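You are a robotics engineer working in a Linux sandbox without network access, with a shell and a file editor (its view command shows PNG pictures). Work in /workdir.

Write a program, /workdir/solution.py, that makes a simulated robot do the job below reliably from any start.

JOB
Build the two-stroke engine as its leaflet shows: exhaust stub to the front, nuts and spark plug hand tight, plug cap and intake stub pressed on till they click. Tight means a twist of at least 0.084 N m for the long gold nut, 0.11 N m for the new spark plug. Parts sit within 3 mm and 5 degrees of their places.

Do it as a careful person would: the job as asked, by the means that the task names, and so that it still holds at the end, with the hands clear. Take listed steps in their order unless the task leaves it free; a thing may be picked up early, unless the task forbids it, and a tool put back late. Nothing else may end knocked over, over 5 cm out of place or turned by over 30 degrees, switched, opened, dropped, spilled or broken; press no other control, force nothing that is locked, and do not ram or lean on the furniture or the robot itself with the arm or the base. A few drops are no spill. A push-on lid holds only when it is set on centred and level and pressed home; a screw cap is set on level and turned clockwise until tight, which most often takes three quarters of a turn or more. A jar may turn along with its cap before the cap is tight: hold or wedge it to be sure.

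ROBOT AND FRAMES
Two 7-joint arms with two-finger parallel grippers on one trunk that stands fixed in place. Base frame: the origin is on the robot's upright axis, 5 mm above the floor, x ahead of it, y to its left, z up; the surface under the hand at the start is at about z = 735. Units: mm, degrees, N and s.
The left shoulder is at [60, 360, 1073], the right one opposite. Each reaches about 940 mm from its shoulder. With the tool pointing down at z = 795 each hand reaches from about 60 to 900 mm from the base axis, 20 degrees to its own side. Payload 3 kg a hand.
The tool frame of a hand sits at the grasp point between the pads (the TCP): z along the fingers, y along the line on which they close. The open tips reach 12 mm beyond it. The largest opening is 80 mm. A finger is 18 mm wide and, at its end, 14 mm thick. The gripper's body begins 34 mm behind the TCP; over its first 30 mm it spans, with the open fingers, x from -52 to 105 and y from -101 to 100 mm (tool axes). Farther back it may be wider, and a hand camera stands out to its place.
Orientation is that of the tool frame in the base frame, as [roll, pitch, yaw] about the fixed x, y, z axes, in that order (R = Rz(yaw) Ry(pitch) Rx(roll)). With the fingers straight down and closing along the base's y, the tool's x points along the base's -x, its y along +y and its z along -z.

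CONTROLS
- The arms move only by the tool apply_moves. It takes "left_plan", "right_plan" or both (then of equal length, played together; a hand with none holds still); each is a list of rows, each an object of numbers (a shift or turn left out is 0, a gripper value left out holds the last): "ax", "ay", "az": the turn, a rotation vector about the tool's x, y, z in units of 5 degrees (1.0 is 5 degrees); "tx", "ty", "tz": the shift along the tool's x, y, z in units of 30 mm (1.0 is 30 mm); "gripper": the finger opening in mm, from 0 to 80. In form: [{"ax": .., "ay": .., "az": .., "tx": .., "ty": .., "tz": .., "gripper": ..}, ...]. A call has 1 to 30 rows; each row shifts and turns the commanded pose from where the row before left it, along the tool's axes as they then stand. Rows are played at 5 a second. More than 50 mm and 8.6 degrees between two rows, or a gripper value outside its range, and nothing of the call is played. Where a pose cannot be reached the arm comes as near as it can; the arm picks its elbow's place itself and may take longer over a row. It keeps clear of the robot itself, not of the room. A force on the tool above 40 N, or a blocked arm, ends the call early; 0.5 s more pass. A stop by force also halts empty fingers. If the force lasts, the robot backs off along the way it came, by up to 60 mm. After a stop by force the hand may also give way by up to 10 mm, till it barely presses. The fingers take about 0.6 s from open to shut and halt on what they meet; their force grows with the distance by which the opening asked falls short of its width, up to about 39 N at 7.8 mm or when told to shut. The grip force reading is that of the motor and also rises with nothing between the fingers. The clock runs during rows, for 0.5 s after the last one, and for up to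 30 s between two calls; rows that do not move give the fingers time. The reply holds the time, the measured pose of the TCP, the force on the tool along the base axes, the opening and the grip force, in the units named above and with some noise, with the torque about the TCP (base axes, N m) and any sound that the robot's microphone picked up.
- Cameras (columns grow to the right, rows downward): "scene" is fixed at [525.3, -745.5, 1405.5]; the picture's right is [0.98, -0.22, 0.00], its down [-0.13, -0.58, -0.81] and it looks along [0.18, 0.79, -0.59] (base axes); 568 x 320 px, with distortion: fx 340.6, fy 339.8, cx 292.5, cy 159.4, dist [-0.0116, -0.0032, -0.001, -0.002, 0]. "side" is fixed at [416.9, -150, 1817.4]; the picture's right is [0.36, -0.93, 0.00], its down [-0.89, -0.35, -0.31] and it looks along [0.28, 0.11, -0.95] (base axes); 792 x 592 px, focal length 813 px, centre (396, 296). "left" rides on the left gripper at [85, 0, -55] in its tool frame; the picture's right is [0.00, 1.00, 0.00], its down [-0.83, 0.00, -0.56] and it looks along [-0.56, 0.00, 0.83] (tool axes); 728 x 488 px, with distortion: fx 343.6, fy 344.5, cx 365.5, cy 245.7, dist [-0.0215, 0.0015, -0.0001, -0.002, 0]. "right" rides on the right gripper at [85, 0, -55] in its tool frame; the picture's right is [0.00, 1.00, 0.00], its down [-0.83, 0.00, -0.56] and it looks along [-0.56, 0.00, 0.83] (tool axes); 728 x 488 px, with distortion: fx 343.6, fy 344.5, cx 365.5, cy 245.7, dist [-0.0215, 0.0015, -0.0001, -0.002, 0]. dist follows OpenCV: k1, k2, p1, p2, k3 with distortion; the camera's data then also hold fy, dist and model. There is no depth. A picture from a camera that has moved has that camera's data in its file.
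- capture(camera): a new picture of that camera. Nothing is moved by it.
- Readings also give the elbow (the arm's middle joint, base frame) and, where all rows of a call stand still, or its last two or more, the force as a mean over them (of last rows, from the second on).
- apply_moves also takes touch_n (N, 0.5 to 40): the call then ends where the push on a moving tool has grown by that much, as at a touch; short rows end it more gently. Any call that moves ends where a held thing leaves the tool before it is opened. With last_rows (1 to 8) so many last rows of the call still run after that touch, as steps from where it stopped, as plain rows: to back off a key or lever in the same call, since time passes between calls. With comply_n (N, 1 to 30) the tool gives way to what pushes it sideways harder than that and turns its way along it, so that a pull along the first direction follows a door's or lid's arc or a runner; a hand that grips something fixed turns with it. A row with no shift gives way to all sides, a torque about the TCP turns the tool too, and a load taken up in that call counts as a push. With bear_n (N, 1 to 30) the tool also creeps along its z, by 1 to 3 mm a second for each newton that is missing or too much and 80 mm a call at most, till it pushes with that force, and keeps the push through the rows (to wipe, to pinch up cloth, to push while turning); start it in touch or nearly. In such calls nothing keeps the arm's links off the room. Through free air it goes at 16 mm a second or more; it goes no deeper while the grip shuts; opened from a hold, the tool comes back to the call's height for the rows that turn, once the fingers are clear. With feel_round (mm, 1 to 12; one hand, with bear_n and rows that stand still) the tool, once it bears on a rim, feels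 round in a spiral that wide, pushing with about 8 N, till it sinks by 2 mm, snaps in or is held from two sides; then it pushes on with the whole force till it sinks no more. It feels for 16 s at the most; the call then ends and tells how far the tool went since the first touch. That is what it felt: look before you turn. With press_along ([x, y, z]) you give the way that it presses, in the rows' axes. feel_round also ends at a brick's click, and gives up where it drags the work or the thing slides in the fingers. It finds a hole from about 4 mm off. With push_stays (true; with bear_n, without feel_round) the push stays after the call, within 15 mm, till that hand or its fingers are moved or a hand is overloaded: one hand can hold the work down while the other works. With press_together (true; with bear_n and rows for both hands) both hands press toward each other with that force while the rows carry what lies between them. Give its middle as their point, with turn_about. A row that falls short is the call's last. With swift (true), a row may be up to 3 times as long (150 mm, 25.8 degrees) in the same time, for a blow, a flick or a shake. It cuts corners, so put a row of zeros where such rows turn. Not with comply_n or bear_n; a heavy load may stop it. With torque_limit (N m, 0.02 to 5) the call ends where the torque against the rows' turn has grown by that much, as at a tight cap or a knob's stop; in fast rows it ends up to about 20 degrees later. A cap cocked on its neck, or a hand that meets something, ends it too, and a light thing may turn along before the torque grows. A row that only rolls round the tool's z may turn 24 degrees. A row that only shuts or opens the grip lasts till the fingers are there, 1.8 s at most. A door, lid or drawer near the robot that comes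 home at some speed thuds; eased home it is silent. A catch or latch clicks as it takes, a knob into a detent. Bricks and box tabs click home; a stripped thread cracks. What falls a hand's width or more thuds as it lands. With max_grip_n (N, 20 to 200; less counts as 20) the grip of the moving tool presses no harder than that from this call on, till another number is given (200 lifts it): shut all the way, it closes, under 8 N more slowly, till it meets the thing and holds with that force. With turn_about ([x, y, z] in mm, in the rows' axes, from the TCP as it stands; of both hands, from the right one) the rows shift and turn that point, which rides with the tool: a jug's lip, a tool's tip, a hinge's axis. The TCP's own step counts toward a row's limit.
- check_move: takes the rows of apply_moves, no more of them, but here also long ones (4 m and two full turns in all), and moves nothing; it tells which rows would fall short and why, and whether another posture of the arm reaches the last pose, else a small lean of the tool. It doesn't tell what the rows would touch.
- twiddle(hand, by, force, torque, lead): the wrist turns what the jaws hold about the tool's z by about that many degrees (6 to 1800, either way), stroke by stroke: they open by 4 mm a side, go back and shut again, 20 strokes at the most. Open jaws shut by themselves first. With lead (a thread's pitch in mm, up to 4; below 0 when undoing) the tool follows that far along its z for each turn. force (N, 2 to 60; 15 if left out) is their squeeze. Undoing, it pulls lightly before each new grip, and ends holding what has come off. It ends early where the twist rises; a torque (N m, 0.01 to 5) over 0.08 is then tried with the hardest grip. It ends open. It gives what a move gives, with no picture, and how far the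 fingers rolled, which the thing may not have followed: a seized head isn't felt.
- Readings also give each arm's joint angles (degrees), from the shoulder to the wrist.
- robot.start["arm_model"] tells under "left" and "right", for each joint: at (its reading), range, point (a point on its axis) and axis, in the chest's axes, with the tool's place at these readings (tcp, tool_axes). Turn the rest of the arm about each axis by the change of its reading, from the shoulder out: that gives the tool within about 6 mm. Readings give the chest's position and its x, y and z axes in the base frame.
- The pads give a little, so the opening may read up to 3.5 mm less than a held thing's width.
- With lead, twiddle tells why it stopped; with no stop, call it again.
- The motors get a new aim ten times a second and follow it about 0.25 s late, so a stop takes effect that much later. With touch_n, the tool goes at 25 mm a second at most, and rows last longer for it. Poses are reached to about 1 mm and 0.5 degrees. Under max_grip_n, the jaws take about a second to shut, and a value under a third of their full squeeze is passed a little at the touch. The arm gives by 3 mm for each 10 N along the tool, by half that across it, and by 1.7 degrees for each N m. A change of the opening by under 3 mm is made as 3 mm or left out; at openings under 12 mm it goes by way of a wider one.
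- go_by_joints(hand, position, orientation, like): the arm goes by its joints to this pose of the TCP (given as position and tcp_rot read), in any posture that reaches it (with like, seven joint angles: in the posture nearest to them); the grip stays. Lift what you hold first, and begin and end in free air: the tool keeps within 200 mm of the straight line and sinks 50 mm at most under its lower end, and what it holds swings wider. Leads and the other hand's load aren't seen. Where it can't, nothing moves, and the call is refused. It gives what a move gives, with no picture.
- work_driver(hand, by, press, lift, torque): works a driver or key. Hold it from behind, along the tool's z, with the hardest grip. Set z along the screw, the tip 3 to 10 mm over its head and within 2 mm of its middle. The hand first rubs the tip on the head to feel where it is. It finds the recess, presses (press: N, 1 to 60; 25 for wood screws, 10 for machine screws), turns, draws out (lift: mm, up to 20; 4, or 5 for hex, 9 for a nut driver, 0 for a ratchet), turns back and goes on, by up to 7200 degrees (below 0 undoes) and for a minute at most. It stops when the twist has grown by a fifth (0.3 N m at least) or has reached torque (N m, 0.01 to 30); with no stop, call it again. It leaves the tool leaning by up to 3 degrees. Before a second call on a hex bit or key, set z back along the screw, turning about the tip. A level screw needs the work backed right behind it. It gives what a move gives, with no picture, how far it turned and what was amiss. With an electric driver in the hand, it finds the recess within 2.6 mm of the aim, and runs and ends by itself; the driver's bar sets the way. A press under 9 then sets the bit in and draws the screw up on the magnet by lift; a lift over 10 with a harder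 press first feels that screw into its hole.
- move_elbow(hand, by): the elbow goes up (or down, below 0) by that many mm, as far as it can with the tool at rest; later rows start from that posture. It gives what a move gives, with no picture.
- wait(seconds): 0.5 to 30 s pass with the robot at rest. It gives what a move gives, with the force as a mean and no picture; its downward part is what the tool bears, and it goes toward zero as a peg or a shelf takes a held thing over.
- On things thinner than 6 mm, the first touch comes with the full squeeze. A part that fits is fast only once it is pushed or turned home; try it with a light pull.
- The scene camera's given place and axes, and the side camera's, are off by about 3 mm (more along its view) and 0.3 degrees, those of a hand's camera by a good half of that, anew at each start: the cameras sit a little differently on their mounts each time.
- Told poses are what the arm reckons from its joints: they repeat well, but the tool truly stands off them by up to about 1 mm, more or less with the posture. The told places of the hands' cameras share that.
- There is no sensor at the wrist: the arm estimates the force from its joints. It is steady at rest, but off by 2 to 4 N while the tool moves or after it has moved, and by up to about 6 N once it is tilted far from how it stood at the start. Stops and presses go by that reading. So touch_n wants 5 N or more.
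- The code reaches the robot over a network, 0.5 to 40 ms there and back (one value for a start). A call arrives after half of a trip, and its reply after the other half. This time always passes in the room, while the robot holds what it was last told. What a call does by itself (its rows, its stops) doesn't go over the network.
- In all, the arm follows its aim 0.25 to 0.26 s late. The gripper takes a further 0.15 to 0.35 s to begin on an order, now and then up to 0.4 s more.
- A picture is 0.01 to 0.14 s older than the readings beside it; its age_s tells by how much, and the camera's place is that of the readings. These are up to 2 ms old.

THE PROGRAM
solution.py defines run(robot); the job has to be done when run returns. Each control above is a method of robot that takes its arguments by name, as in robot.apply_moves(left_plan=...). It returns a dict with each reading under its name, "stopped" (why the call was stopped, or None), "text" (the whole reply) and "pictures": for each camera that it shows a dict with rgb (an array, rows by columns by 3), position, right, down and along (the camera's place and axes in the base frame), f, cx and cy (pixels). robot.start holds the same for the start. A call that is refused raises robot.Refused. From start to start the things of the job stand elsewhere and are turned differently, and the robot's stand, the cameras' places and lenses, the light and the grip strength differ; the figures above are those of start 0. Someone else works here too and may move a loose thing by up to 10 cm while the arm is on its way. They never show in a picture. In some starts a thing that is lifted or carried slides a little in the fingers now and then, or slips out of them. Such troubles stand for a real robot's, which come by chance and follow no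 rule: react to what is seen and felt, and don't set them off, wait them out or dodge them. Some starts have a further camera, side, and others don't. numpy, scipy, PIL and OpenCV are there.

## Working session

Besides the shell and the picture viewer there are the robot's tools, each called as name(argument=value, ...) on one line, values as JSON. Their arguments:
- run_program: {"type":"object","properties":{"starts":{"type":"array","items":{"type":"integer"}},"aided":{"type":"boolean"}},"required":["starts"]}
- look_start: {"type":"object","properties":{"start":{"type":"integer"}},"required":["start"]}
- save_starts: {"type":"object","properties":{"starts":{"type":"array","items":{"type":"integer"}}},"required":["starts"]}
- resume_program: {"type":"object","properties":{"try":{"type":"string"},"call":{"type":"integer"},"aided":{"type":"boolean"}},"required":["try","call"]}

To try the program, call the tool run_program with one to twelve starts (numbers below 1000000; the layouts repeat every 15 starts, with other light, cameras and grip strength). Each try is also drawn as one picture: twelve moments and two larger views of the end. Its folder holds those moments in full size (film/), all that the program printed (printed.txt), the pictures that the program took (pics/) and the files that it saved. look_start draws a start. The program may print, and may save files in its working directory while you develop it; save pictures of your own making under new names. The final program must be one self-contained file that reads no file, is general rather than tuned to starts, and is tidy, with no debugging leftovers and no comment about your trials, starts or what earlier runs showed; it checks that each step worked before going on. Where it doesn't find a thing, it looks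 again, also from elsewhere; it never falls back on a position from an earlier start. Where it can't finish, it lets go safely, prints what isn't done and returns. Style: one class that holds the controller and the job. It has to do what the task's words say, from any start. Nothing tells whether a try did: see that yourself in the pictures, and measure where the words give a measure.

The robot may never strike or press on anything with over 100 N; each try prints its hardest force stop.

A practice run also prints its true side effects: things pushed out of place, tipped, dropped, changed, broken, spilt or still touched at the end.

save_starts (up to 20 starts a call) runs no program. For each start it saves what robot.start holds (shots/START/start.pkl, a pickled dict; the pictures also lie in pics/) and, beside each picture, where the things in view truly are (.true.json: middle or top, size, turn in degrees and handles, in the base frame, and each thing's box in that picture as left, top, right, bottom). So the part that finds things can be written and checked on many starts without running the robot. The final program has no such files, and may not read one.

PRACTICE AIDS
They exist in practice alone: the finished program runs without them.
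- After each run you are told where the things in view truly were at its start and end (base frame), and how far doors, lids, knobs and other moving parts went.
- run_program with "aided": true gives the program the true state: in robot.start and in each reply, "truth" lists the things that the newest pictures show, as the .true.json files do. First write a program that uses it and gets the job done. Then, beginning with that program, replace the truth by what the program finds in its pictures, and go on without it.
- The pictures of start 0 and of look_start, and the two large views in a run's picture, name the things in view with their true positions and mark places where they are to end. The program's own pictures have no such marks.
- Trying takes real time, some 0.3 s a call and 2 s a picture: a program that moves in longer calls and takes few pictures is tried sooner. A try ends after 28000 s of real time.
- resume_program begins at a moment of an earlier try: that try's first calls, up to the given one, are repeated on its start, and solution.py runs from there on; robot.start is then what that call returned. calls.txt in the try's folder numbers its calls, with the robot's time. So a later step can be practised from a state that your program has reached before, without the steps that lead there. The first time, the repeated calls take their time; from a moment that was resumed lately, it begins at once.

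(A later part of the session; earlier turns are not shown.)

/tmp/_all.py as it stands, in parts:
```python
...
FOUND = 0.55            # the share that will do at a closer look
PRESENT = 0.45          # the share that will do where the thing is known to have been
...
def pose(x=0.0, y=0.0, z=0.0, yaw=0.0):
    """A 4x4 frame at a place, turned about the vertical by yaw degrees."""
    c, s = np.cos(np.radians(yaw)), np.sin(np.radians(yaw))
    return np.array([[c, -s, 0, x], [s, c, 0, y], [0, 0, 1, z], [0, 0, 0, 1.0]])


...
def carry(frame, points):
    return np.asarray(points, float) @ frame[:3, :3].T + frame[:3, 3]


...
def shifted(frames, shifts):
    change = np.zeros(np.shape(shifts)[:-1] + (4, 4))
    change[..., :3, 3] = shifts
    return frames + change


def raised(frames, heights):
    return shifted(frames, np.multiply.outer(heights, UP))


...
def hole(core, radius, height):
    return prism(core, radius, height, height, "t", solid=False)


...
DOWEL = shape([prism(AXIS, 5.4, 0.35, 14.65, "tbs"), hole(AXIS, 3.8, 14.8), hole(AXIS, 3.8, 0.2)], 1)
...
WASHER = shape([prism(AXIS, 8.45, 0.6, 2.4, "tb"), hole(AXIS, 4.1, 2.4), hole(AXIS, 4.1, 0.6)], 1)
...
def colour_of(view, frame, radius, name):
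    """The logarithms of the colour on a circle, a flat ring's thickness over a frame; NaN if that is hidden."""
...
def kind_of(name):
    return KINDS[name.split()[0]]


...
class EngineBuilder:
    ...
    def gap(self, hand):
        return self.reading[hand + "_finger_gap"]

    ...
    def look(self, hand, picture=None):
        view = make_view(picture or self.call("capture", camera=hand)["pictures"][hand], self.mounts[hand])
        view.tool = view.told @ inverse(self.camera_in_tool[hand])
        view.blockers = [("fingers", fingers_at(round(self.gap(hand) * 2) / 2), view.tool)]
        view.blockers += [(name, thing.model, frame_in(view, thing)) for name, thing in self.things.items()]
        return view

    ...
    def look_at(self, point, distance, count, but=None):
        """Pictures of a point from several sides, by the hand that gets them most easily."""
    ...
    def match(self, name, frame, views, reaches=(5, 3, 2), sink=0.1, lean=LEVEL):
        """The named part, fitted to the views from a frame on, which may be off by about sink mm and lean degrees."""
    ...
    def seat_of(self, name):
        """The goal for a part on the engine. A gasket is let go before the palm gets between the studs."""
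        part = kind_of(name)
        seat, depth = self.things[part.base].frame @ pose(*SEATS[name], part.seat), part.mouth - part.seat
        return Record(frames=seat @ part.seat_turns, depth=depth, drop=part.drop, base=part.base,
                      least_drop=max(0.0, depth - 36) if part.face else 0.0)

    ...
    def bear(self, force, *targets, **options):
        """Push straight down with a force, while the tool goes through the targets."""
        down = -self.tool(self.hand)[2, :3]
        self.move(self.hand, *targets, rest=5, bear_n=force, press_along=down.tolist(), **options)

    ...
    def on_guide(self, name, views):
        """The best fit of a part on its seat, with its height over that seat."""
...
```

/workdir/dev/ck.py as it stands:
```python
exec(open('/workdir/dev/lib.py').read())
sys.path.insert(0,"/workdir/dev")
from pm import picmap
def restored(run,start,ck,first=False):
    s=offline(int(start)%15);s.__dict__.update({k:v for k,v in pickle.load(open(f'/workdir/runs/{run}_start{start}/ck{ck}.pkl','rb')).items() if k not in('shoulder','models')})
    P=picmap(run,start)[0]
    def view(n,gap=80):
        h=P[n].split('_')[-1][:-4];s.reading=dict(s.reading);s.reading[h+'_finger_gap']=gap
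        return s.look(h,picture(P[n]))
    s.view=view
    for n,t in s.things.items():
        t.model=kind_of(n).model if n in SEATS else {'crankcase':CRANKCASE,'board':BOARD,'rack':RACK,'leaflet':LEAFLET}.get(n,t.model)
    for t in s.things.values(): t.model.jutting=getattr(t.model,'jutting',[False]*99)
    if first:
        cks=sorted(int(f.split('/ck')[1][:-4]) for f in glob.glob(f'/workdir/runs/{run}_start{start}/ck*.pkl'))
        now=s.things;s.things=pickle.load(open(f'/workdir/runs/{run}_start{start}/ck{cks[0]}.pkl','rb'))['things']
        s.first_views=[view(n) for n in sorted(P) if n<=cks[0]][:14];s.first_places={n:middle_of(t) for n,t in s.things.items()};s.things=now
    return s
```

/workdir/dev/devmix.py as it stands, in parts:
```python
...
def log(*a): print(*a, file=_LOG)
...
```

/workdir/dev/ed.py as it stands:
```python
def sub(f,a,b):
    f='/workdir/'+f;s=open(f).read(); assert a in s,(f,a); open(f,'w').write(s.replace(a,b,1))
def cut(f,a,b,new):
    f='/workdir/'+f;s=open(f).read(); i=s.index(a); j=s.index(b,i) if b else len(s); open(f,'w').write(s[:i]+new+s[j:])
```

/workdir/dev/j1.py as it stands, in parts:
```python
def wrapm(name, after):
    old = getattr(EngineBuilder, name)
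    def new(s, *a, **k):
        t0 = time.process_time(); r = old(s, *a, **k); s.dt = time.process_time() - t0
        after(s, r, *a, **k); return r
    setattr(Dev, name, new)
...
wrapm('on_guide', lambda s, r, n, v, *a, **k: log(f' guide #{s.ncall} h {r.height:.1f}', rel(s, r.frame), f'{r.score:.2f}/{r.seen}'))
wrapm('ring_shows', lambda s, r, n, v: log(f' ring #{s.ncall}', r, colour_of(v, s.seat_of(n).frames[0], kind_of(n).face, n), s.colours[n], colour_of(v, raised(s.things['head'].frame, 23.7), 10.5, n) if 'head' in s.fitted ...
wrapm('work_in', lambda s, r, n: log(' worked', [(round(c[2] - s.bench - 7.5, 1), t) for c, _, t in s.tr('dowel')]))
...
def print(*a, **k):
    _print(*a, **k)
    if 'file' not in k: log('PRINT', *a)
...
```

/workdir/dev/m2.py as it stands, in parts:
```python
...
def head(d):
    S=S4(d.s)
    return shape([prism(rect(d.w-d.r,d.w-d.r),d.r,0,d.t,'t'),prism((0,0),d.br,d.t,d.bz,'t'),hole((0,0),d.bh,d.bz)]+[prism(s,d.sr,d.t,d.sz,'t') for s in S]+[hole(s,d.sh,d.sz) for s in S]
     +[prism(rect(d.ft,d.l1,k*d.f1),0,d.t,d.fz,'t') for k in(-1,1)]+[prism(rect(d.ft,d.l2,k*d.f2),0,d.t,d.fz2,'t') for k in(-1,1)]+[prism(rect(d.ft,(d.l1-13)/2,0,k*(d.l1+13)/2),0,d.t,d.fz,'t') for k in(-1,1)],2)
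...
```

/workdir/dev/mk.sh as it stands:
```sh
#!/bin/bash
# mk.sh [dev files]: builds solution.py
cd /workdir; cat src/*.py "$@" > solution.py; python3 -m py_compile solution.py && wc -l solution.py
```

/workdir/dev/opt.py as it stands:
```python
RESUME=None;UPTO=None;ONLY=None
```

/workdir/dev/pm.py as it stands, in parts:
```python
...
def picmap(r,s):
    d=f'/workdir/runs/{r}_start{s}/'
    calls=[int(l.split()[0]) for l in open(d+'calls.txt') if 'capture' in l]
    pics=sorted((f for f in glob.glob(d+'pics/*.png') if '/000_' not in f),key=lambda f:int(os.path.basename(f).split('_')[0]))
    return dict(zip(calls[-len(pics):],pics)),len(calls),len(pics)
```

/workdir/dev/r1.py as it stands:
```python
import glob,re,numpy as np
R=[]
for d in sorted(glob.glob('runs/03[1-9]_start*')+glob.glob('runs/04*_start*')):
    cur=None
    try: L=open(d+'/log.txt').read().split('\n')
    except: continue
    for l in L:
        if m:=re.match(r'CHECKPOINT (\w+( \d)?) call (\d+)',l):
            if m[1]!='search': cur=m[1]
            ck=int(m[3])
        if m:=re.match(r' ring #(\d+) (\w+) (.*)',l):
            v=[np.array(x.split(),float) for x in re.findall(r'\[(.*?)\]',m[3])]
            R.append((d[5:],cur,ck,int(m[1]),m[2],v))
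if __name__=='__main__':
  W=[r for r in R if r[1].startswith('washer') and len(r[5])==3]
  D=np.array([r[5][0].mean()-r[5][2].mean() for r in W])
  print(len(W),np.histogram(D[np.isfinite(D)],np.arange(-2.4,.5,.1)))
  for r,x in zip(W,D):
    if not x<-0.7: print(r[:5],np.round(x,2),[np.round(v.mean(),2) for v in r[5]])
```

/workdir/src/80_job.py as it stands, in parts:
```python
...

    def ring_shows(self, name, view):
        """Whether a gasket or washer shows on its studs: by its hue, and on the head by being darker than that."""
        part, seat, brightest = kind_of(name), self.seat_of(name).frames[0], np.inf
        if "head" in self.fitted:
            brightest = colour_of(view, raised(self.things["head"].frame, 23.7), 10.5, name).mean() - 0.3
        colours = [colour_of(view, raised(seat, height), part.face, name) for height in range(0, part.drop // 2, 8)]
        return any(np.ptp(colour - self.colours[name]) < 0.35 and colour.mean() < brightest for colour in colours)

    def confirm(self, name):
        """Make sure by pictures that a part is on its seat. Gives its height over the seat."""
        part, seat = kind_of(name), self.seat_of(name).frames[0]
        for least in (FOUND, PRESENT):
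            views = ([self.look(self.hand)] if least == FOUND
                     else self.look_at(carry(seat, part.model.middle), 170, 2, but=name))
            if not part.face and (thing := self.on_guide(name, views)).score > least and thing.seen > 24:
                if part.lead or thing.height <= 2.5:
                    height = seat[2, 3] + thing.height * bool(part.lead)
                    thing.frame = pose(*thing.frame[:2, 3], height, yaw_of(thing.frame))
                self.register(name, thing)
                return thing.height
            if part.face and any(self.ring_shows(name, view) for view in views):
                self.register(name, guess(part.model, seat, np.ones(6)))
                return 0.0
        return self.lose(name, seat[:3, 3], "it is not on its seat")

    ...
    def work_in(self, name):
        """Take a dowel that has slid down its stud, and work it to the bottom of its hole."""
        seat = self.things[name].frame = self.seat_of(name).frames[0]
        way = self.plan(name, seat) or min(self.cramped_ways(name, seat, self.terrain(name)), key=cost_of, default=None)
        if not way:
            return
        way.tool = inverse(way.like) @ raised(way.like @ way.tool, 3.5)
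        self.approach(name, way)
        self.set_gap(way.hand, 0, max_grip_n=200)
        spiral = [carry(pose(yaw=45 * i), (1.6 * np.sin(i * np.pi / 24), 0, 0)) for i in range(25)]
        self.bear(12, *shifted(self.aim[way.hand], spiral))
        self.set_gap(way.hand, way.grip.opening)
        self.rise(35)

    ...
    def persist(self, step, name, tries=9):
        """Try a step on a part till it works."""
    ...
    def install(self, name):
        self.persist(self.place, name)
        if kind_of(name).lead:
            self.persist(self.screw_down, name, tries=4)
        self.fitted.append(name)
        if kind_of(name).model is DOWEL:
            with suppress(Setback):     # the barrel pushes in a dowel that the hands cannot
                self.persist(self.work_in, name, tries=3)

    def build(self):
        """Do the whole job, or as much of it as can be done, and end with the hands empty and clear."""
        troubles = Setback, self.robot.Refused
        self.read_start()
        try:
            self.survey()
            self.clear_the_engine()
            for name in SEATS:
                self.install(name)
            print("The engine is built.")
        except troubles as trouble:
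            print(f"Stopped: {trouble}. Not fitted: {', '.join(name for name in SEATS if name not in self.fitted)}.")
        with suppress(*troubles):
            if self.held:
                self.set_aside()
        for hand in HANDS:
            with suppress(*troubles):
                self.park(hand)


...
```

View /workdir/view/a.png

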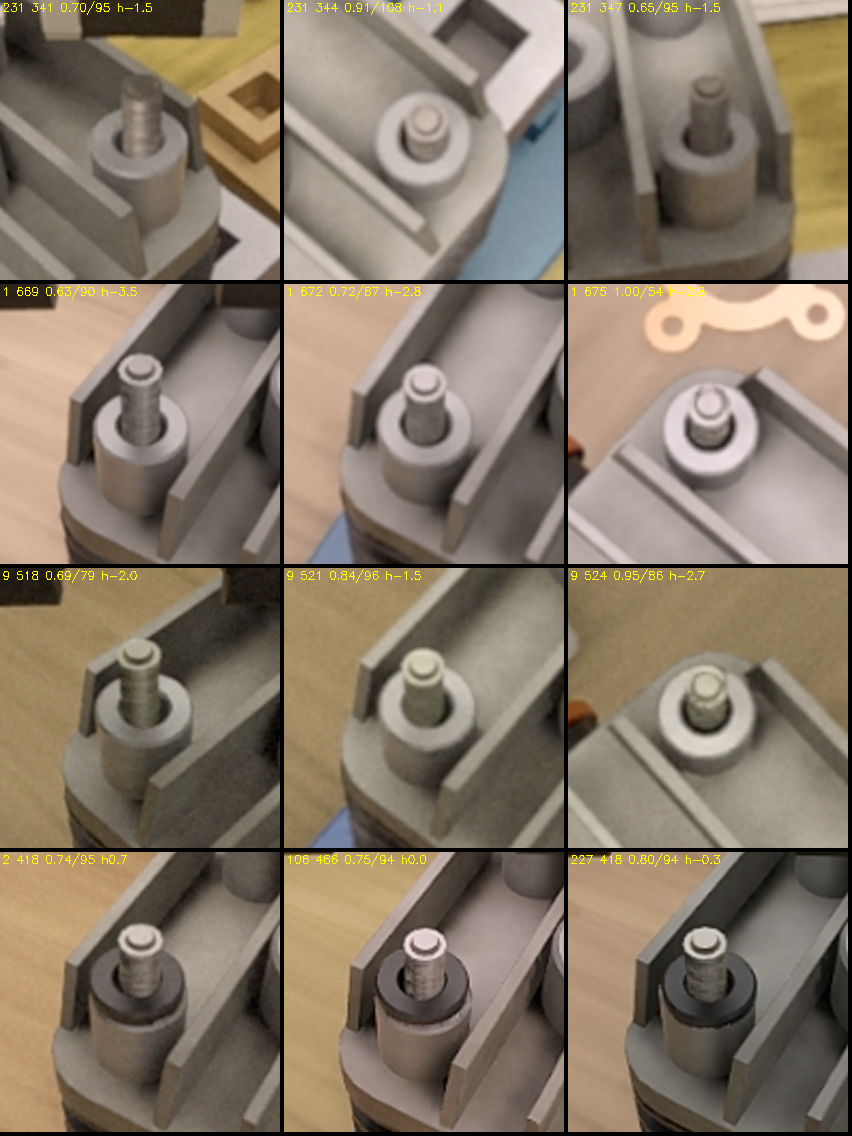

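```bash
cd /workdir && export OMP_NUM_THREADS=1 && cat > /tmp/a.py <<'E'
exec(open('/workdir/dev/f0.py').read())
exec(open('/workdir/dev/r1.py').read().split('if __name__')[0])
H=[]
for r in R:
    if r[1].startswith('washer') and r[4]=='True' and r[0][:3] in('034','037','039','041'):
        run,st=r[0].split('_start')
        s=restored(run,st,r[2]);v=s.view(r[3],24);t=s.on_guide(r[1],[v])
        H.append((t.height,r[5][0].mean()-r[5][2].mean()))
        if t.height<-.6 or t.height>1.5: print(r[:4],np.round(H[-1],2),round(t.score,2))
H=np.array(H);print(len(H),np.percentile(H[:,0],[0,1,5,25,50,75,95,100]))
G=[r for r in R if r[1] in('green','copper')]
for r in G:
    d=np.ptp(r[5][0]-r[5][1])
    if r[4]!='True' or not d<.25: print(r[:5],round(d,2))
E
python /tmp/a.py
```

```text
('034_start200', 'washer 3', 325, 353) [-0.87 -1.41] 0.83
('034_start201', 'washer 3', 382, 415) [-0.66 -1.16] 0.79
('034_start202', 'washer 1', 292, 320) [-1.02 -0.96] 0.7
('034_start205', 'washer 4', 449, 477) [-0.64 -0.69] 0.8
('034_start206', 'washer 1', 377, 406) [-1.05 -0.89] 0.83
('037_start210', 'washer 2', 399, 430) [ 2.42 -0.92] 0.7
('037_start210', 'washer 3', 430, 460) [ 2.83 -1.07] 0.72
('037_start211', 'washer 1', 347, 376) [-0.73 -1.05] 0.77
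('037_start211', 'washer 3', 402, 438) [ 2.   -1.14] 0.7
('037_start213', 'washer 3', 469, 496) [-0.97 -0.74] 0.81
('037_start216', 'washer 2', 298, 329) [ 2.32 -1.24] 0.7
('037_start216', 'washer 3', 329, 357) [-1.33 -1.24] 0.73
('037_start216', 'washer 4', 357, 388) [-0.7  -0.82] 0.78
('037_start217', 'washer 2', 303, 331) [ 1.99 -1.32] 0.74
('039_start222', 'washer 4', 362, 388) [ 1.73 -0.92] 0.74
('039_start224', 'washer 3', 371, 399) [-1.59 -1.51] 0.85
('039_start226', 'washer 2', 495, 521) [ 1.62 -1.03] 0.71
('041_start225', 'washer 3', 463, 502) [-0.94 -1.31] 0.71
('041_start230', 'washer 2', 340, 368) [-0.66 -1.24] 0.71
('041_start230', 'washer 3', 368, 398) [-0.92 -1.45] 0.8
('041_start231', 'washer 2', 319, 347) [-1.45 -0.5 ] 0.65
('041_start231', 'washer 3', 347, 380) [-1.35 -1.22] 0.77
('041_start231', 'washer 4', 380, 411) [ 1.93 -0.88] 0.64
('041_start237', 'washer 2', 362, 393) [ 2.36 -1.13] 0.72
144 [-1.59 -1.41 -0.94 -0.3   0.25  0.77  1.72  2.83]
('031_start0', 'copper', 292, 319, 'True') 0.85
('031_start11', 'green', 206, 236, 'True') 0.6
('031_start11', 'copper', 268, 296, 'True') 0.55
('031_start13', 'copper', 206, 239, 'True') 0.37
('031_start16', 'copper', 240, 258, 'False') 1.56
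('031_start16', 'copper', 240, 264, 'False') 1.6
('031_start16', 'copper', 240, 264, 'False') 1.58
('031_start6', 'green', 138, 158, 'False') 0.69
('031_start6', 'green', 138, 165, 'False') 0.69
('031_start6', 'green', 138, 165, 'False') 0.68
('032_start101', 'copper', 281, 310, 'True') 0.53
('033_start0', 'green', 341, 425, 'False') 0.69
('033_start0', 'green', 341, 433, 'False') 0.69
('033_start0', 'green', 341, 433, 'False') 0.69
('033_start0', 'green', 341, 434, 'False') 0.69
('033_start0', 'green', 341, 441, 'False') 0.69
('033_start0', 'green', 341, 441, 'False') 0.69
('033_start14', 'copper', 339, 358, 'False') 1.77
('033_start14', 'copper', 339, 364, 'False') 1.79
('033_start14', 'copper', 339, 364, 'False') 1.79
('033_start4', 'copper', 404, 477, 'False') 1.4
('033_start4', 'copper', 404, 483, 'False') 1.39
('033_start4', 'copper', 404, 483, 'False') 1.4
('033_start6', 'green', 210, 269, 'False') 0.62
('033_start6', 'green', 210, 277, 'False') 0.62
('033_start6', 'green', 210, 277, 'False') 0.65
('033_start6', 'green', 210, 369, 'True') 0.68
('034_start206', 'copper', 310, 345, 'True') 0.54
('034_start208', 'copper', 216, 250, 'True') 0.44
('039_start223', 'copper', 228, 270, 'True') 0.37
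('040_start221', 'copper', 264, 295, 'True') 0.33
('041_start236', 'copper', 268, 304, 'True') 0.61
```

```bash
cd /workdir && export OMP_NUM_THREADS=1 && python - <<'E'
exec(open('dev/ed.py').read())
cut('src/80_job.py','    def ring_shows','    def confirm','''    def ring_shows(self, name, views):
        """Whether a ring shows on its studs: a gasket by its hue, a washer by being darker than the head."""
        part, seat = kind_of(name), self.seat_of(name).frames[0]
        colours = np.array([[colour_of(view, raised(seat, height), part.face, name) for view in views]
                            for height in range(0, part.drop // 2, 8)])
        if part.model is not WASHER:
            return (np.ptp(colours - self.colours[name], axis=-1) < 0.35).any()
        bare = [colour_of(view, raised(self.things["head"].frame, 23.7), 10.5, name) for view in views]
        return np.nansum(bare - colours[0] - 0.45) > 0

''')
sub('src/80_job.py',"part.face and any(self.ring_shows(name, view) for view in views)","part.face and views and self.ring_shows(name, views)")
sub('dev/j1.py',"""wrapm('ring_shows', lambda s, r, n, v: log(f' ring #{s.ncall}', r, colour_of(v, s.seat_of(n).frames[0], kind_of(n).face, n), s.colours[n], colour_of(v, raised(s.things['head'].frame, 23.7), 10.5, n) if 'head' in s.fitted else ''))""","""wrapm('ring_shows', lambda s, r, n, V: [log(f' ring #{s.ncall}', r, colour_of(v, s.seat_of(n).frames[0], kind_of(n).face, n), s.colours[n], colour_of(v, raised(s.things['head'].frame, 23.7), 10.5, n) if 'head' in s.fitted else '') for v in V])""")
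E
sed -n 14,30p src/80_job.py
cat > dev/r2.py <<'E'
exec(open('/workdir/dev/f0.py').read())
from collections import defaultdict
S=defaultdict(list)
for d in sorted(glob.glob('runs/041_start*')+glob.glob('runs/039_start22[0234678]')):
    run,st=d[5:].split('_start');P=sorted(picmap(run,st)[0])
    C={m[1]:int(m[3]) for l in open(d+'/log.txt') if (m:=re.match(r'CHECKPOINT (\w+( \d)?) call (\d+)',l))}
    for name,cks in (('dowel 1',None),('dowel 2',None),('nut 1',['washer 2']),('nut 2',['washer 3','nut 2']),('nut 3',['washer 4']),('nut 4',['nut 1']),('plug',['washer 1','plug']),('head',['head']),('barrel',['barrel']),('reed',None)):
        s=restored(run,st,C[name if name!='reed' else 'dowel 1']);s.things.pop(name,None)
        calls=[P[i] for i in(2,3,9,10)] if cks is None else [max(c for c in P if c<=C[k]) for k in cks]
        for c in calls:
            t=s.on_guide(name,[s.view(c,30 if cks else 80)])
            if t.seen>24: S[name.split()[0]].append((round(float(t.score),2),round(float(t.height),1),t.seen,st,c))
for k,v in S.items(): print(k,len(v),np.median([x[0] for x in v]),sorted(v)[::-1][:5])
import re
T=defaultdict(list)
for d in sorted(glob.glob('runs/041_start*')+glob.glob('runs/03[479]_start*')):
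    for l in open(d+'/log.txt'):
        if (m:=re.match(r'CHECKPOINT (\w+)',l)) and m[1]!='search': cur=m[1]
        if m:=re.match(r' guide #(\d+) h (\S+) .* (\S+)/(\d+)$',l): T[cur].append((float(m[3]),float(m[2]),int(m[4]),d[-3:],int(m[1])))
for k,v in T.items(): print('real',k,len(v),np.median([x[0] for x in v]),sorted(v)[:6])
E
python dev/r2.py
```

```text
        return best

    def ring_shows(self, name, views):
        """Whether a ring shows on its studs: a gasket by its hue, a washer by being darker than the head."""
        part, seat = kind_of(name), self.seat_of(name).frames[0]
        colours = np.array([[colour_of(view, raised(seat, height), part.face, name) for view in views]
                            for height in range(0, part.drop // 2, 8)])
        if part.model is not WASHER:
            return (np.ptp(colours - self.colours[name], axis=-1) < 0.35).any()
        bare = [colour_of(view, raised(self.things["head"].frame, 23.7), 10.5, name) for view in views]
        return np.nansum(bare - colours[0] - 0.45) > 0

    def confirm(self, name):
        """Make sure by pictures that a part is on its seat. Gives its height over the seat."""
        part, seat = kind_of(name), self.seat_of(name).frames[0]
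        for least in (FOUND, PRESENT):
            views = ([self.look(self.hand)] if least == FOUND
dowel 121 0.36 [(0.88, 11.7, 26, '223', 14), (0.77, 12.4, 30, '229', 14), (0.68, 8.1, 50, '231', 14), (0.6, 8.0, 33, '226', 14), (0.57, 8.4, 35, '222', 37)]
nut 77 0.3 [(0.9, -6.4, 86, '236', 501), (0.5, -2.2, 129, '228', 564), (0.43, -0.2, 169, '230', 398), (0.42, -4.2, 35, '227', 458), (0.38, -6.7, 168, '227', 391)]
plug 34 0.27 [(0.37, 0.6, 260, '233', 307), (0.36, -1.9, 252, '229', 293), (0.34, -2.0, 243, '220', 443), (0.34, -2.4, 267, '232', 278), (0.33, 3.9, 239, '230', 311)]
head 17 0.15 [(0.2, -0.2, 464, '226', 404), (0.19, 6.3, 479, '230', 284), (0.19, 2.8, 499, '228', 362), (0.19, 2.1, 492, '223', 270), (0.18, 4.0, 475, '229', 264)]
barrel 17 0.2 [(0.25, -2.6, 727, '230', 206), (0.23, 8.4, 676, '229', 189), (0.22, 2.2, 686, '223', 189), (0.22, 1.0, 641, '227', 204), (0.21, 4.6, 688, '237', 228)]
reed 65 0.44 [(0.94, -4.7, 29, '232', 14), (0.94, -4.9, 28, '220', 14), (0.93, -2.2, 29, '224', 14), (0.91, -4.3, 29, '235', 14), (0.76, -3.0, 29, '222', 14)]
real dowel 87 0.71 [(0.0, 0.0, 0, '209', 152), (0.0, 0.0, 0, '224', 165), (0.04, 7.4, 28, '204', 116), (0.26, 4.9, 22, '202', 89), (0.42, 3.5, 71, '216', 83), (0.43, -0.6, 39, '231', 91)]
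real barrel 38 0.87 [(0.73, -0.3, 396, '208', 216), (0.76, -0.3, 363, '203', 200), (0.77, -0.2, 399, '204', 256), (0.78, -0.5, 396, '202', 226), (0.8, -0.6, 417, '209', 261), (0.8, -0.5, 398, '200', 211)]
real head 36 0.9 [(0.85, -0.0, 561, '206', 377), (0.86, -0.2, 526, '204', 316), (0.87, -0.1, 520, '230', 311), (0.87, -0.1, 536, '232', 278), (0.87, -0.0, 529, '216', 269), (0.88, -0.3, 525, '224', 313)]
real nut 422 0.905 [(0.7, -7.8, 141, '231', 539), (0.7, 0.6, 170, '206', 571), (0.71, -6.3, 168, '216', 505), (0.74, 0.1, 170, '227', 538), (0.74, 0.6, 150, '204', 515), (0.75, 0.1, 150, '208', 468)]
real plug 105 0.77 [(0.62, -5.3, 262, '204', 633), (0.65, -4.7, 258, '206', 687), (0.67, -5.1, 257, '235', 705), (0.67, -5.0, 263, '216', 586), (0.67, -1.3, 242, '204', 622), (0.67, -0.2, 241, '206', 677)]
real cap 35 0.85 [(0.68, -0.3, 111, '205', 718), (0.72, -1.0, 110, '226', 826), (0.74, -0.3, 111, '220', 810), (0.79, -1.3, 111, '201', 759), (0.8, -2.6, 114, '208', 623), (0.8, -1.8, 114, '211', 706)]
real reed 36 0.95 [(0.27, 3.9, 174, '206', 731), (0.28, 4.9, 379, '206', 737), (0.84, -2.4, 138, '215', 721), (0.86, -0.7, 159, '230', 754), (0.87, -0.5, 158, '200', 806), (0.89, 0.3, 168, '231', 730)]
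real stub 35 0.71 [(0.45, 0.2, 229, '203', 718), (0.66, 0.1, 251, '202', 725), (0.67, 0.3, 250, '226', 888), (0.67, 0.7, 250, '223', 758), (0.67, 0.9, 255, '220', 912), (0.68, 0.4, 227, '218', 664)]
```

```bash
cd /workdir && grep -h -B1 "bear_n': 12" runs/03[2-9]_*/log.txt runs/04*/log.txt | grep max_grip | grep -o "gap [0-9.]*" | sort -k2 -n | uniq -c; grep -c worked runs/04*/log.txt runs/03[479]*/log.txt | awk -F: '{s+=$2} END {print s}';  grep -c "bear_n': 12" runs/04*/log.txt runs/03[479]*/log.txt | grep -v ":2"; grep -h -B3 -A3 "could not get" runs/041_start230/log.txt | cut -c1-200
```

```text
      3 gap 9.0
      4 gap 9.1
     23 gap 9.2
     11 gap 9.3
     18 gap 9.4
     11 gap 9.5
     22 gap 9.6
     19 gap 9.7
      4 gap 9.8
      3 gap 9.9
77
runs/040_start221/log.txt:1
runs/037_start214/log.txt:1
runs/039_start221/log.txt:1
runs/039_start225/log.txt:0
  #117 joints left [  51.   59.  -45.   81.   21.   35. -139.] [-2. -2.  3.  0. -5. -1.  3.]
  #118 joints left [  58.   67.  -57.   80.   39.   39. -148.] [-2. -2.  4. -0. -5. -1.  3.]
  #123 apply_moves left {'touch_n': 7} p[818.8, 150.2, 820.3] F[-0.5, 0.0, -0.4] gap 25.3/0.0 the left wrist leant on something, up to 13 N | stopped in row 3 (left hand): the arm was blocked; the com
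PRINT The dowel: the hand could not get at it.
PLAN dowel 2 left c13 det0 tilt 17 grip 12 w10.5 yaw -155 turn 74 span 713 open 20 CRAMPED swivel 0 1s
  #125 joints left [  49.   57.  -41.   82.   16.   33. -137.] [ 1.  1. -1. -0.  1.  0. -0.]
  #126 joints left [  40.   51.  -29.   82.   -3.   32. -126.] [-1. -1.  2. -0. -3.  1.  2.]
```

```bash
cd /workdir && export OMP_NUM_THREADS=1 && python - <<'E'
exec(open('dev/ed.py').read())
f='src/80_job.py'
sub(f,"""        for least in (FOUND, PRESENT):
            views = ([self.look(self.hand)] if least == FOUND
                     else self.look_at(carry(seat, part.model.middle), 170, 2, but=name))
""","""        for again in (False, True):
            views = self.look_at(carry(seat, part.model.middle), 170, 2, but=name) if again else [self.look(self.hand)]
            least = PRESENT if again and part.model is DOWEL else FOUND
""")
sub(f,"""        \"\"\"Take a dowel that has slid down its stud, and work it to the bottom of its hole.\"\"\"
""","""        \"\"\"Feel for a dowel that has slid down its stud, and work it to the bottom of its hole.\"\"\"
""")
sub(f,"""        spiral = [carry(pose(yaw=45 * i), (1.6 * np.sin(i * np.pi / 24), 0, 0)) for i in range(25)]
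        self.bear(12, *shifted(self.aim[way.hand], spiral))
""","""        if self.gap(way.hand) > way.grip.width - 3:
            spiral = [carry(pose(yaw=45 * i), (1.6 * np.sin(i * np.pi / 24), 0, 0)) for i in range(25)]
            self.bear(12, *shifted(self.aim[way.hand], spiral))
        else:
            self.fitted.remove(name)
            self.missing[name] = self.things.pop(name).frame[:3, 3]
""")
sub(f,"""                self.persist(self.work_in, name, tries=3)
""","""                self.persist(self.work_in, name, tries=3)
            if name in self.missing:
                self.persist(self.search, name, tries=2)
                self.install(name)
""")
sub(f,"""        troubles = Setback, self.robot.Refused
""","")
sub(f,"except troubles as trouble:","except Exception as trouble:    # whatever went wrong, the hands have to end empty and clear")
s=open(f).read().replace("suppress(*troubles)","suppress(Setback, self.robot.Refused)");open(f,'w').write(s)
E
grep -n "way = self.plan(name, seat)" src/80_job.py; sed -n '/def work_in/,/def twiddle/p' src/80_job.py
```

```text
80:        way = self.plan(name, seat) or min(self.cramped_ways(name, seat, self.terrain(name)), key=cost_of, default=None)
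    def work_in(self, name):
        """Feel for a dowel that has slid down its stud, and work it to the bottom of its hole."""
        seat = self.things[name].frame = self.seat_of(name).frames[0]
        way = self.plan(name, seat) or min(self.cramped_ways(name, seat, self.terrain(name)), key=cost_of, default=None)
        if not way:
            return
        way.tool = inverse(way.like) @ raised(way.like @ way.tool, 3.5)
        self.approach(name, way)
        self.set_gap(way.hand, 0, max_grip_n=200)
        if self.gap(way.hand) > way.grip.width - 3:
            spiral = [carry(pose(yaw=45 * i), (1.6 * np.sin(i * np.pi / 24), 0, 0)) for i in range(25)]
            self.bear(12, *shifted(self.aim[way.hand], spiral))
        else:
            self.fitted.remove(name)
            self.missing[name] = self.things.pop(name).frame[:3, 3]
        self.set_gap(way.hand, way.grip.opening)
        self.rise(35)

    def twiddle(self, name, by, torque):
```

```bash
cd /workdir && dev/mk.sh dev/devmix.py dev/opt.py dev/j1.py && python -m pyflakes solution.py 2>/dev/null | head; awk 'length>120' src/*.py
```

```text
2125 solution.py
```

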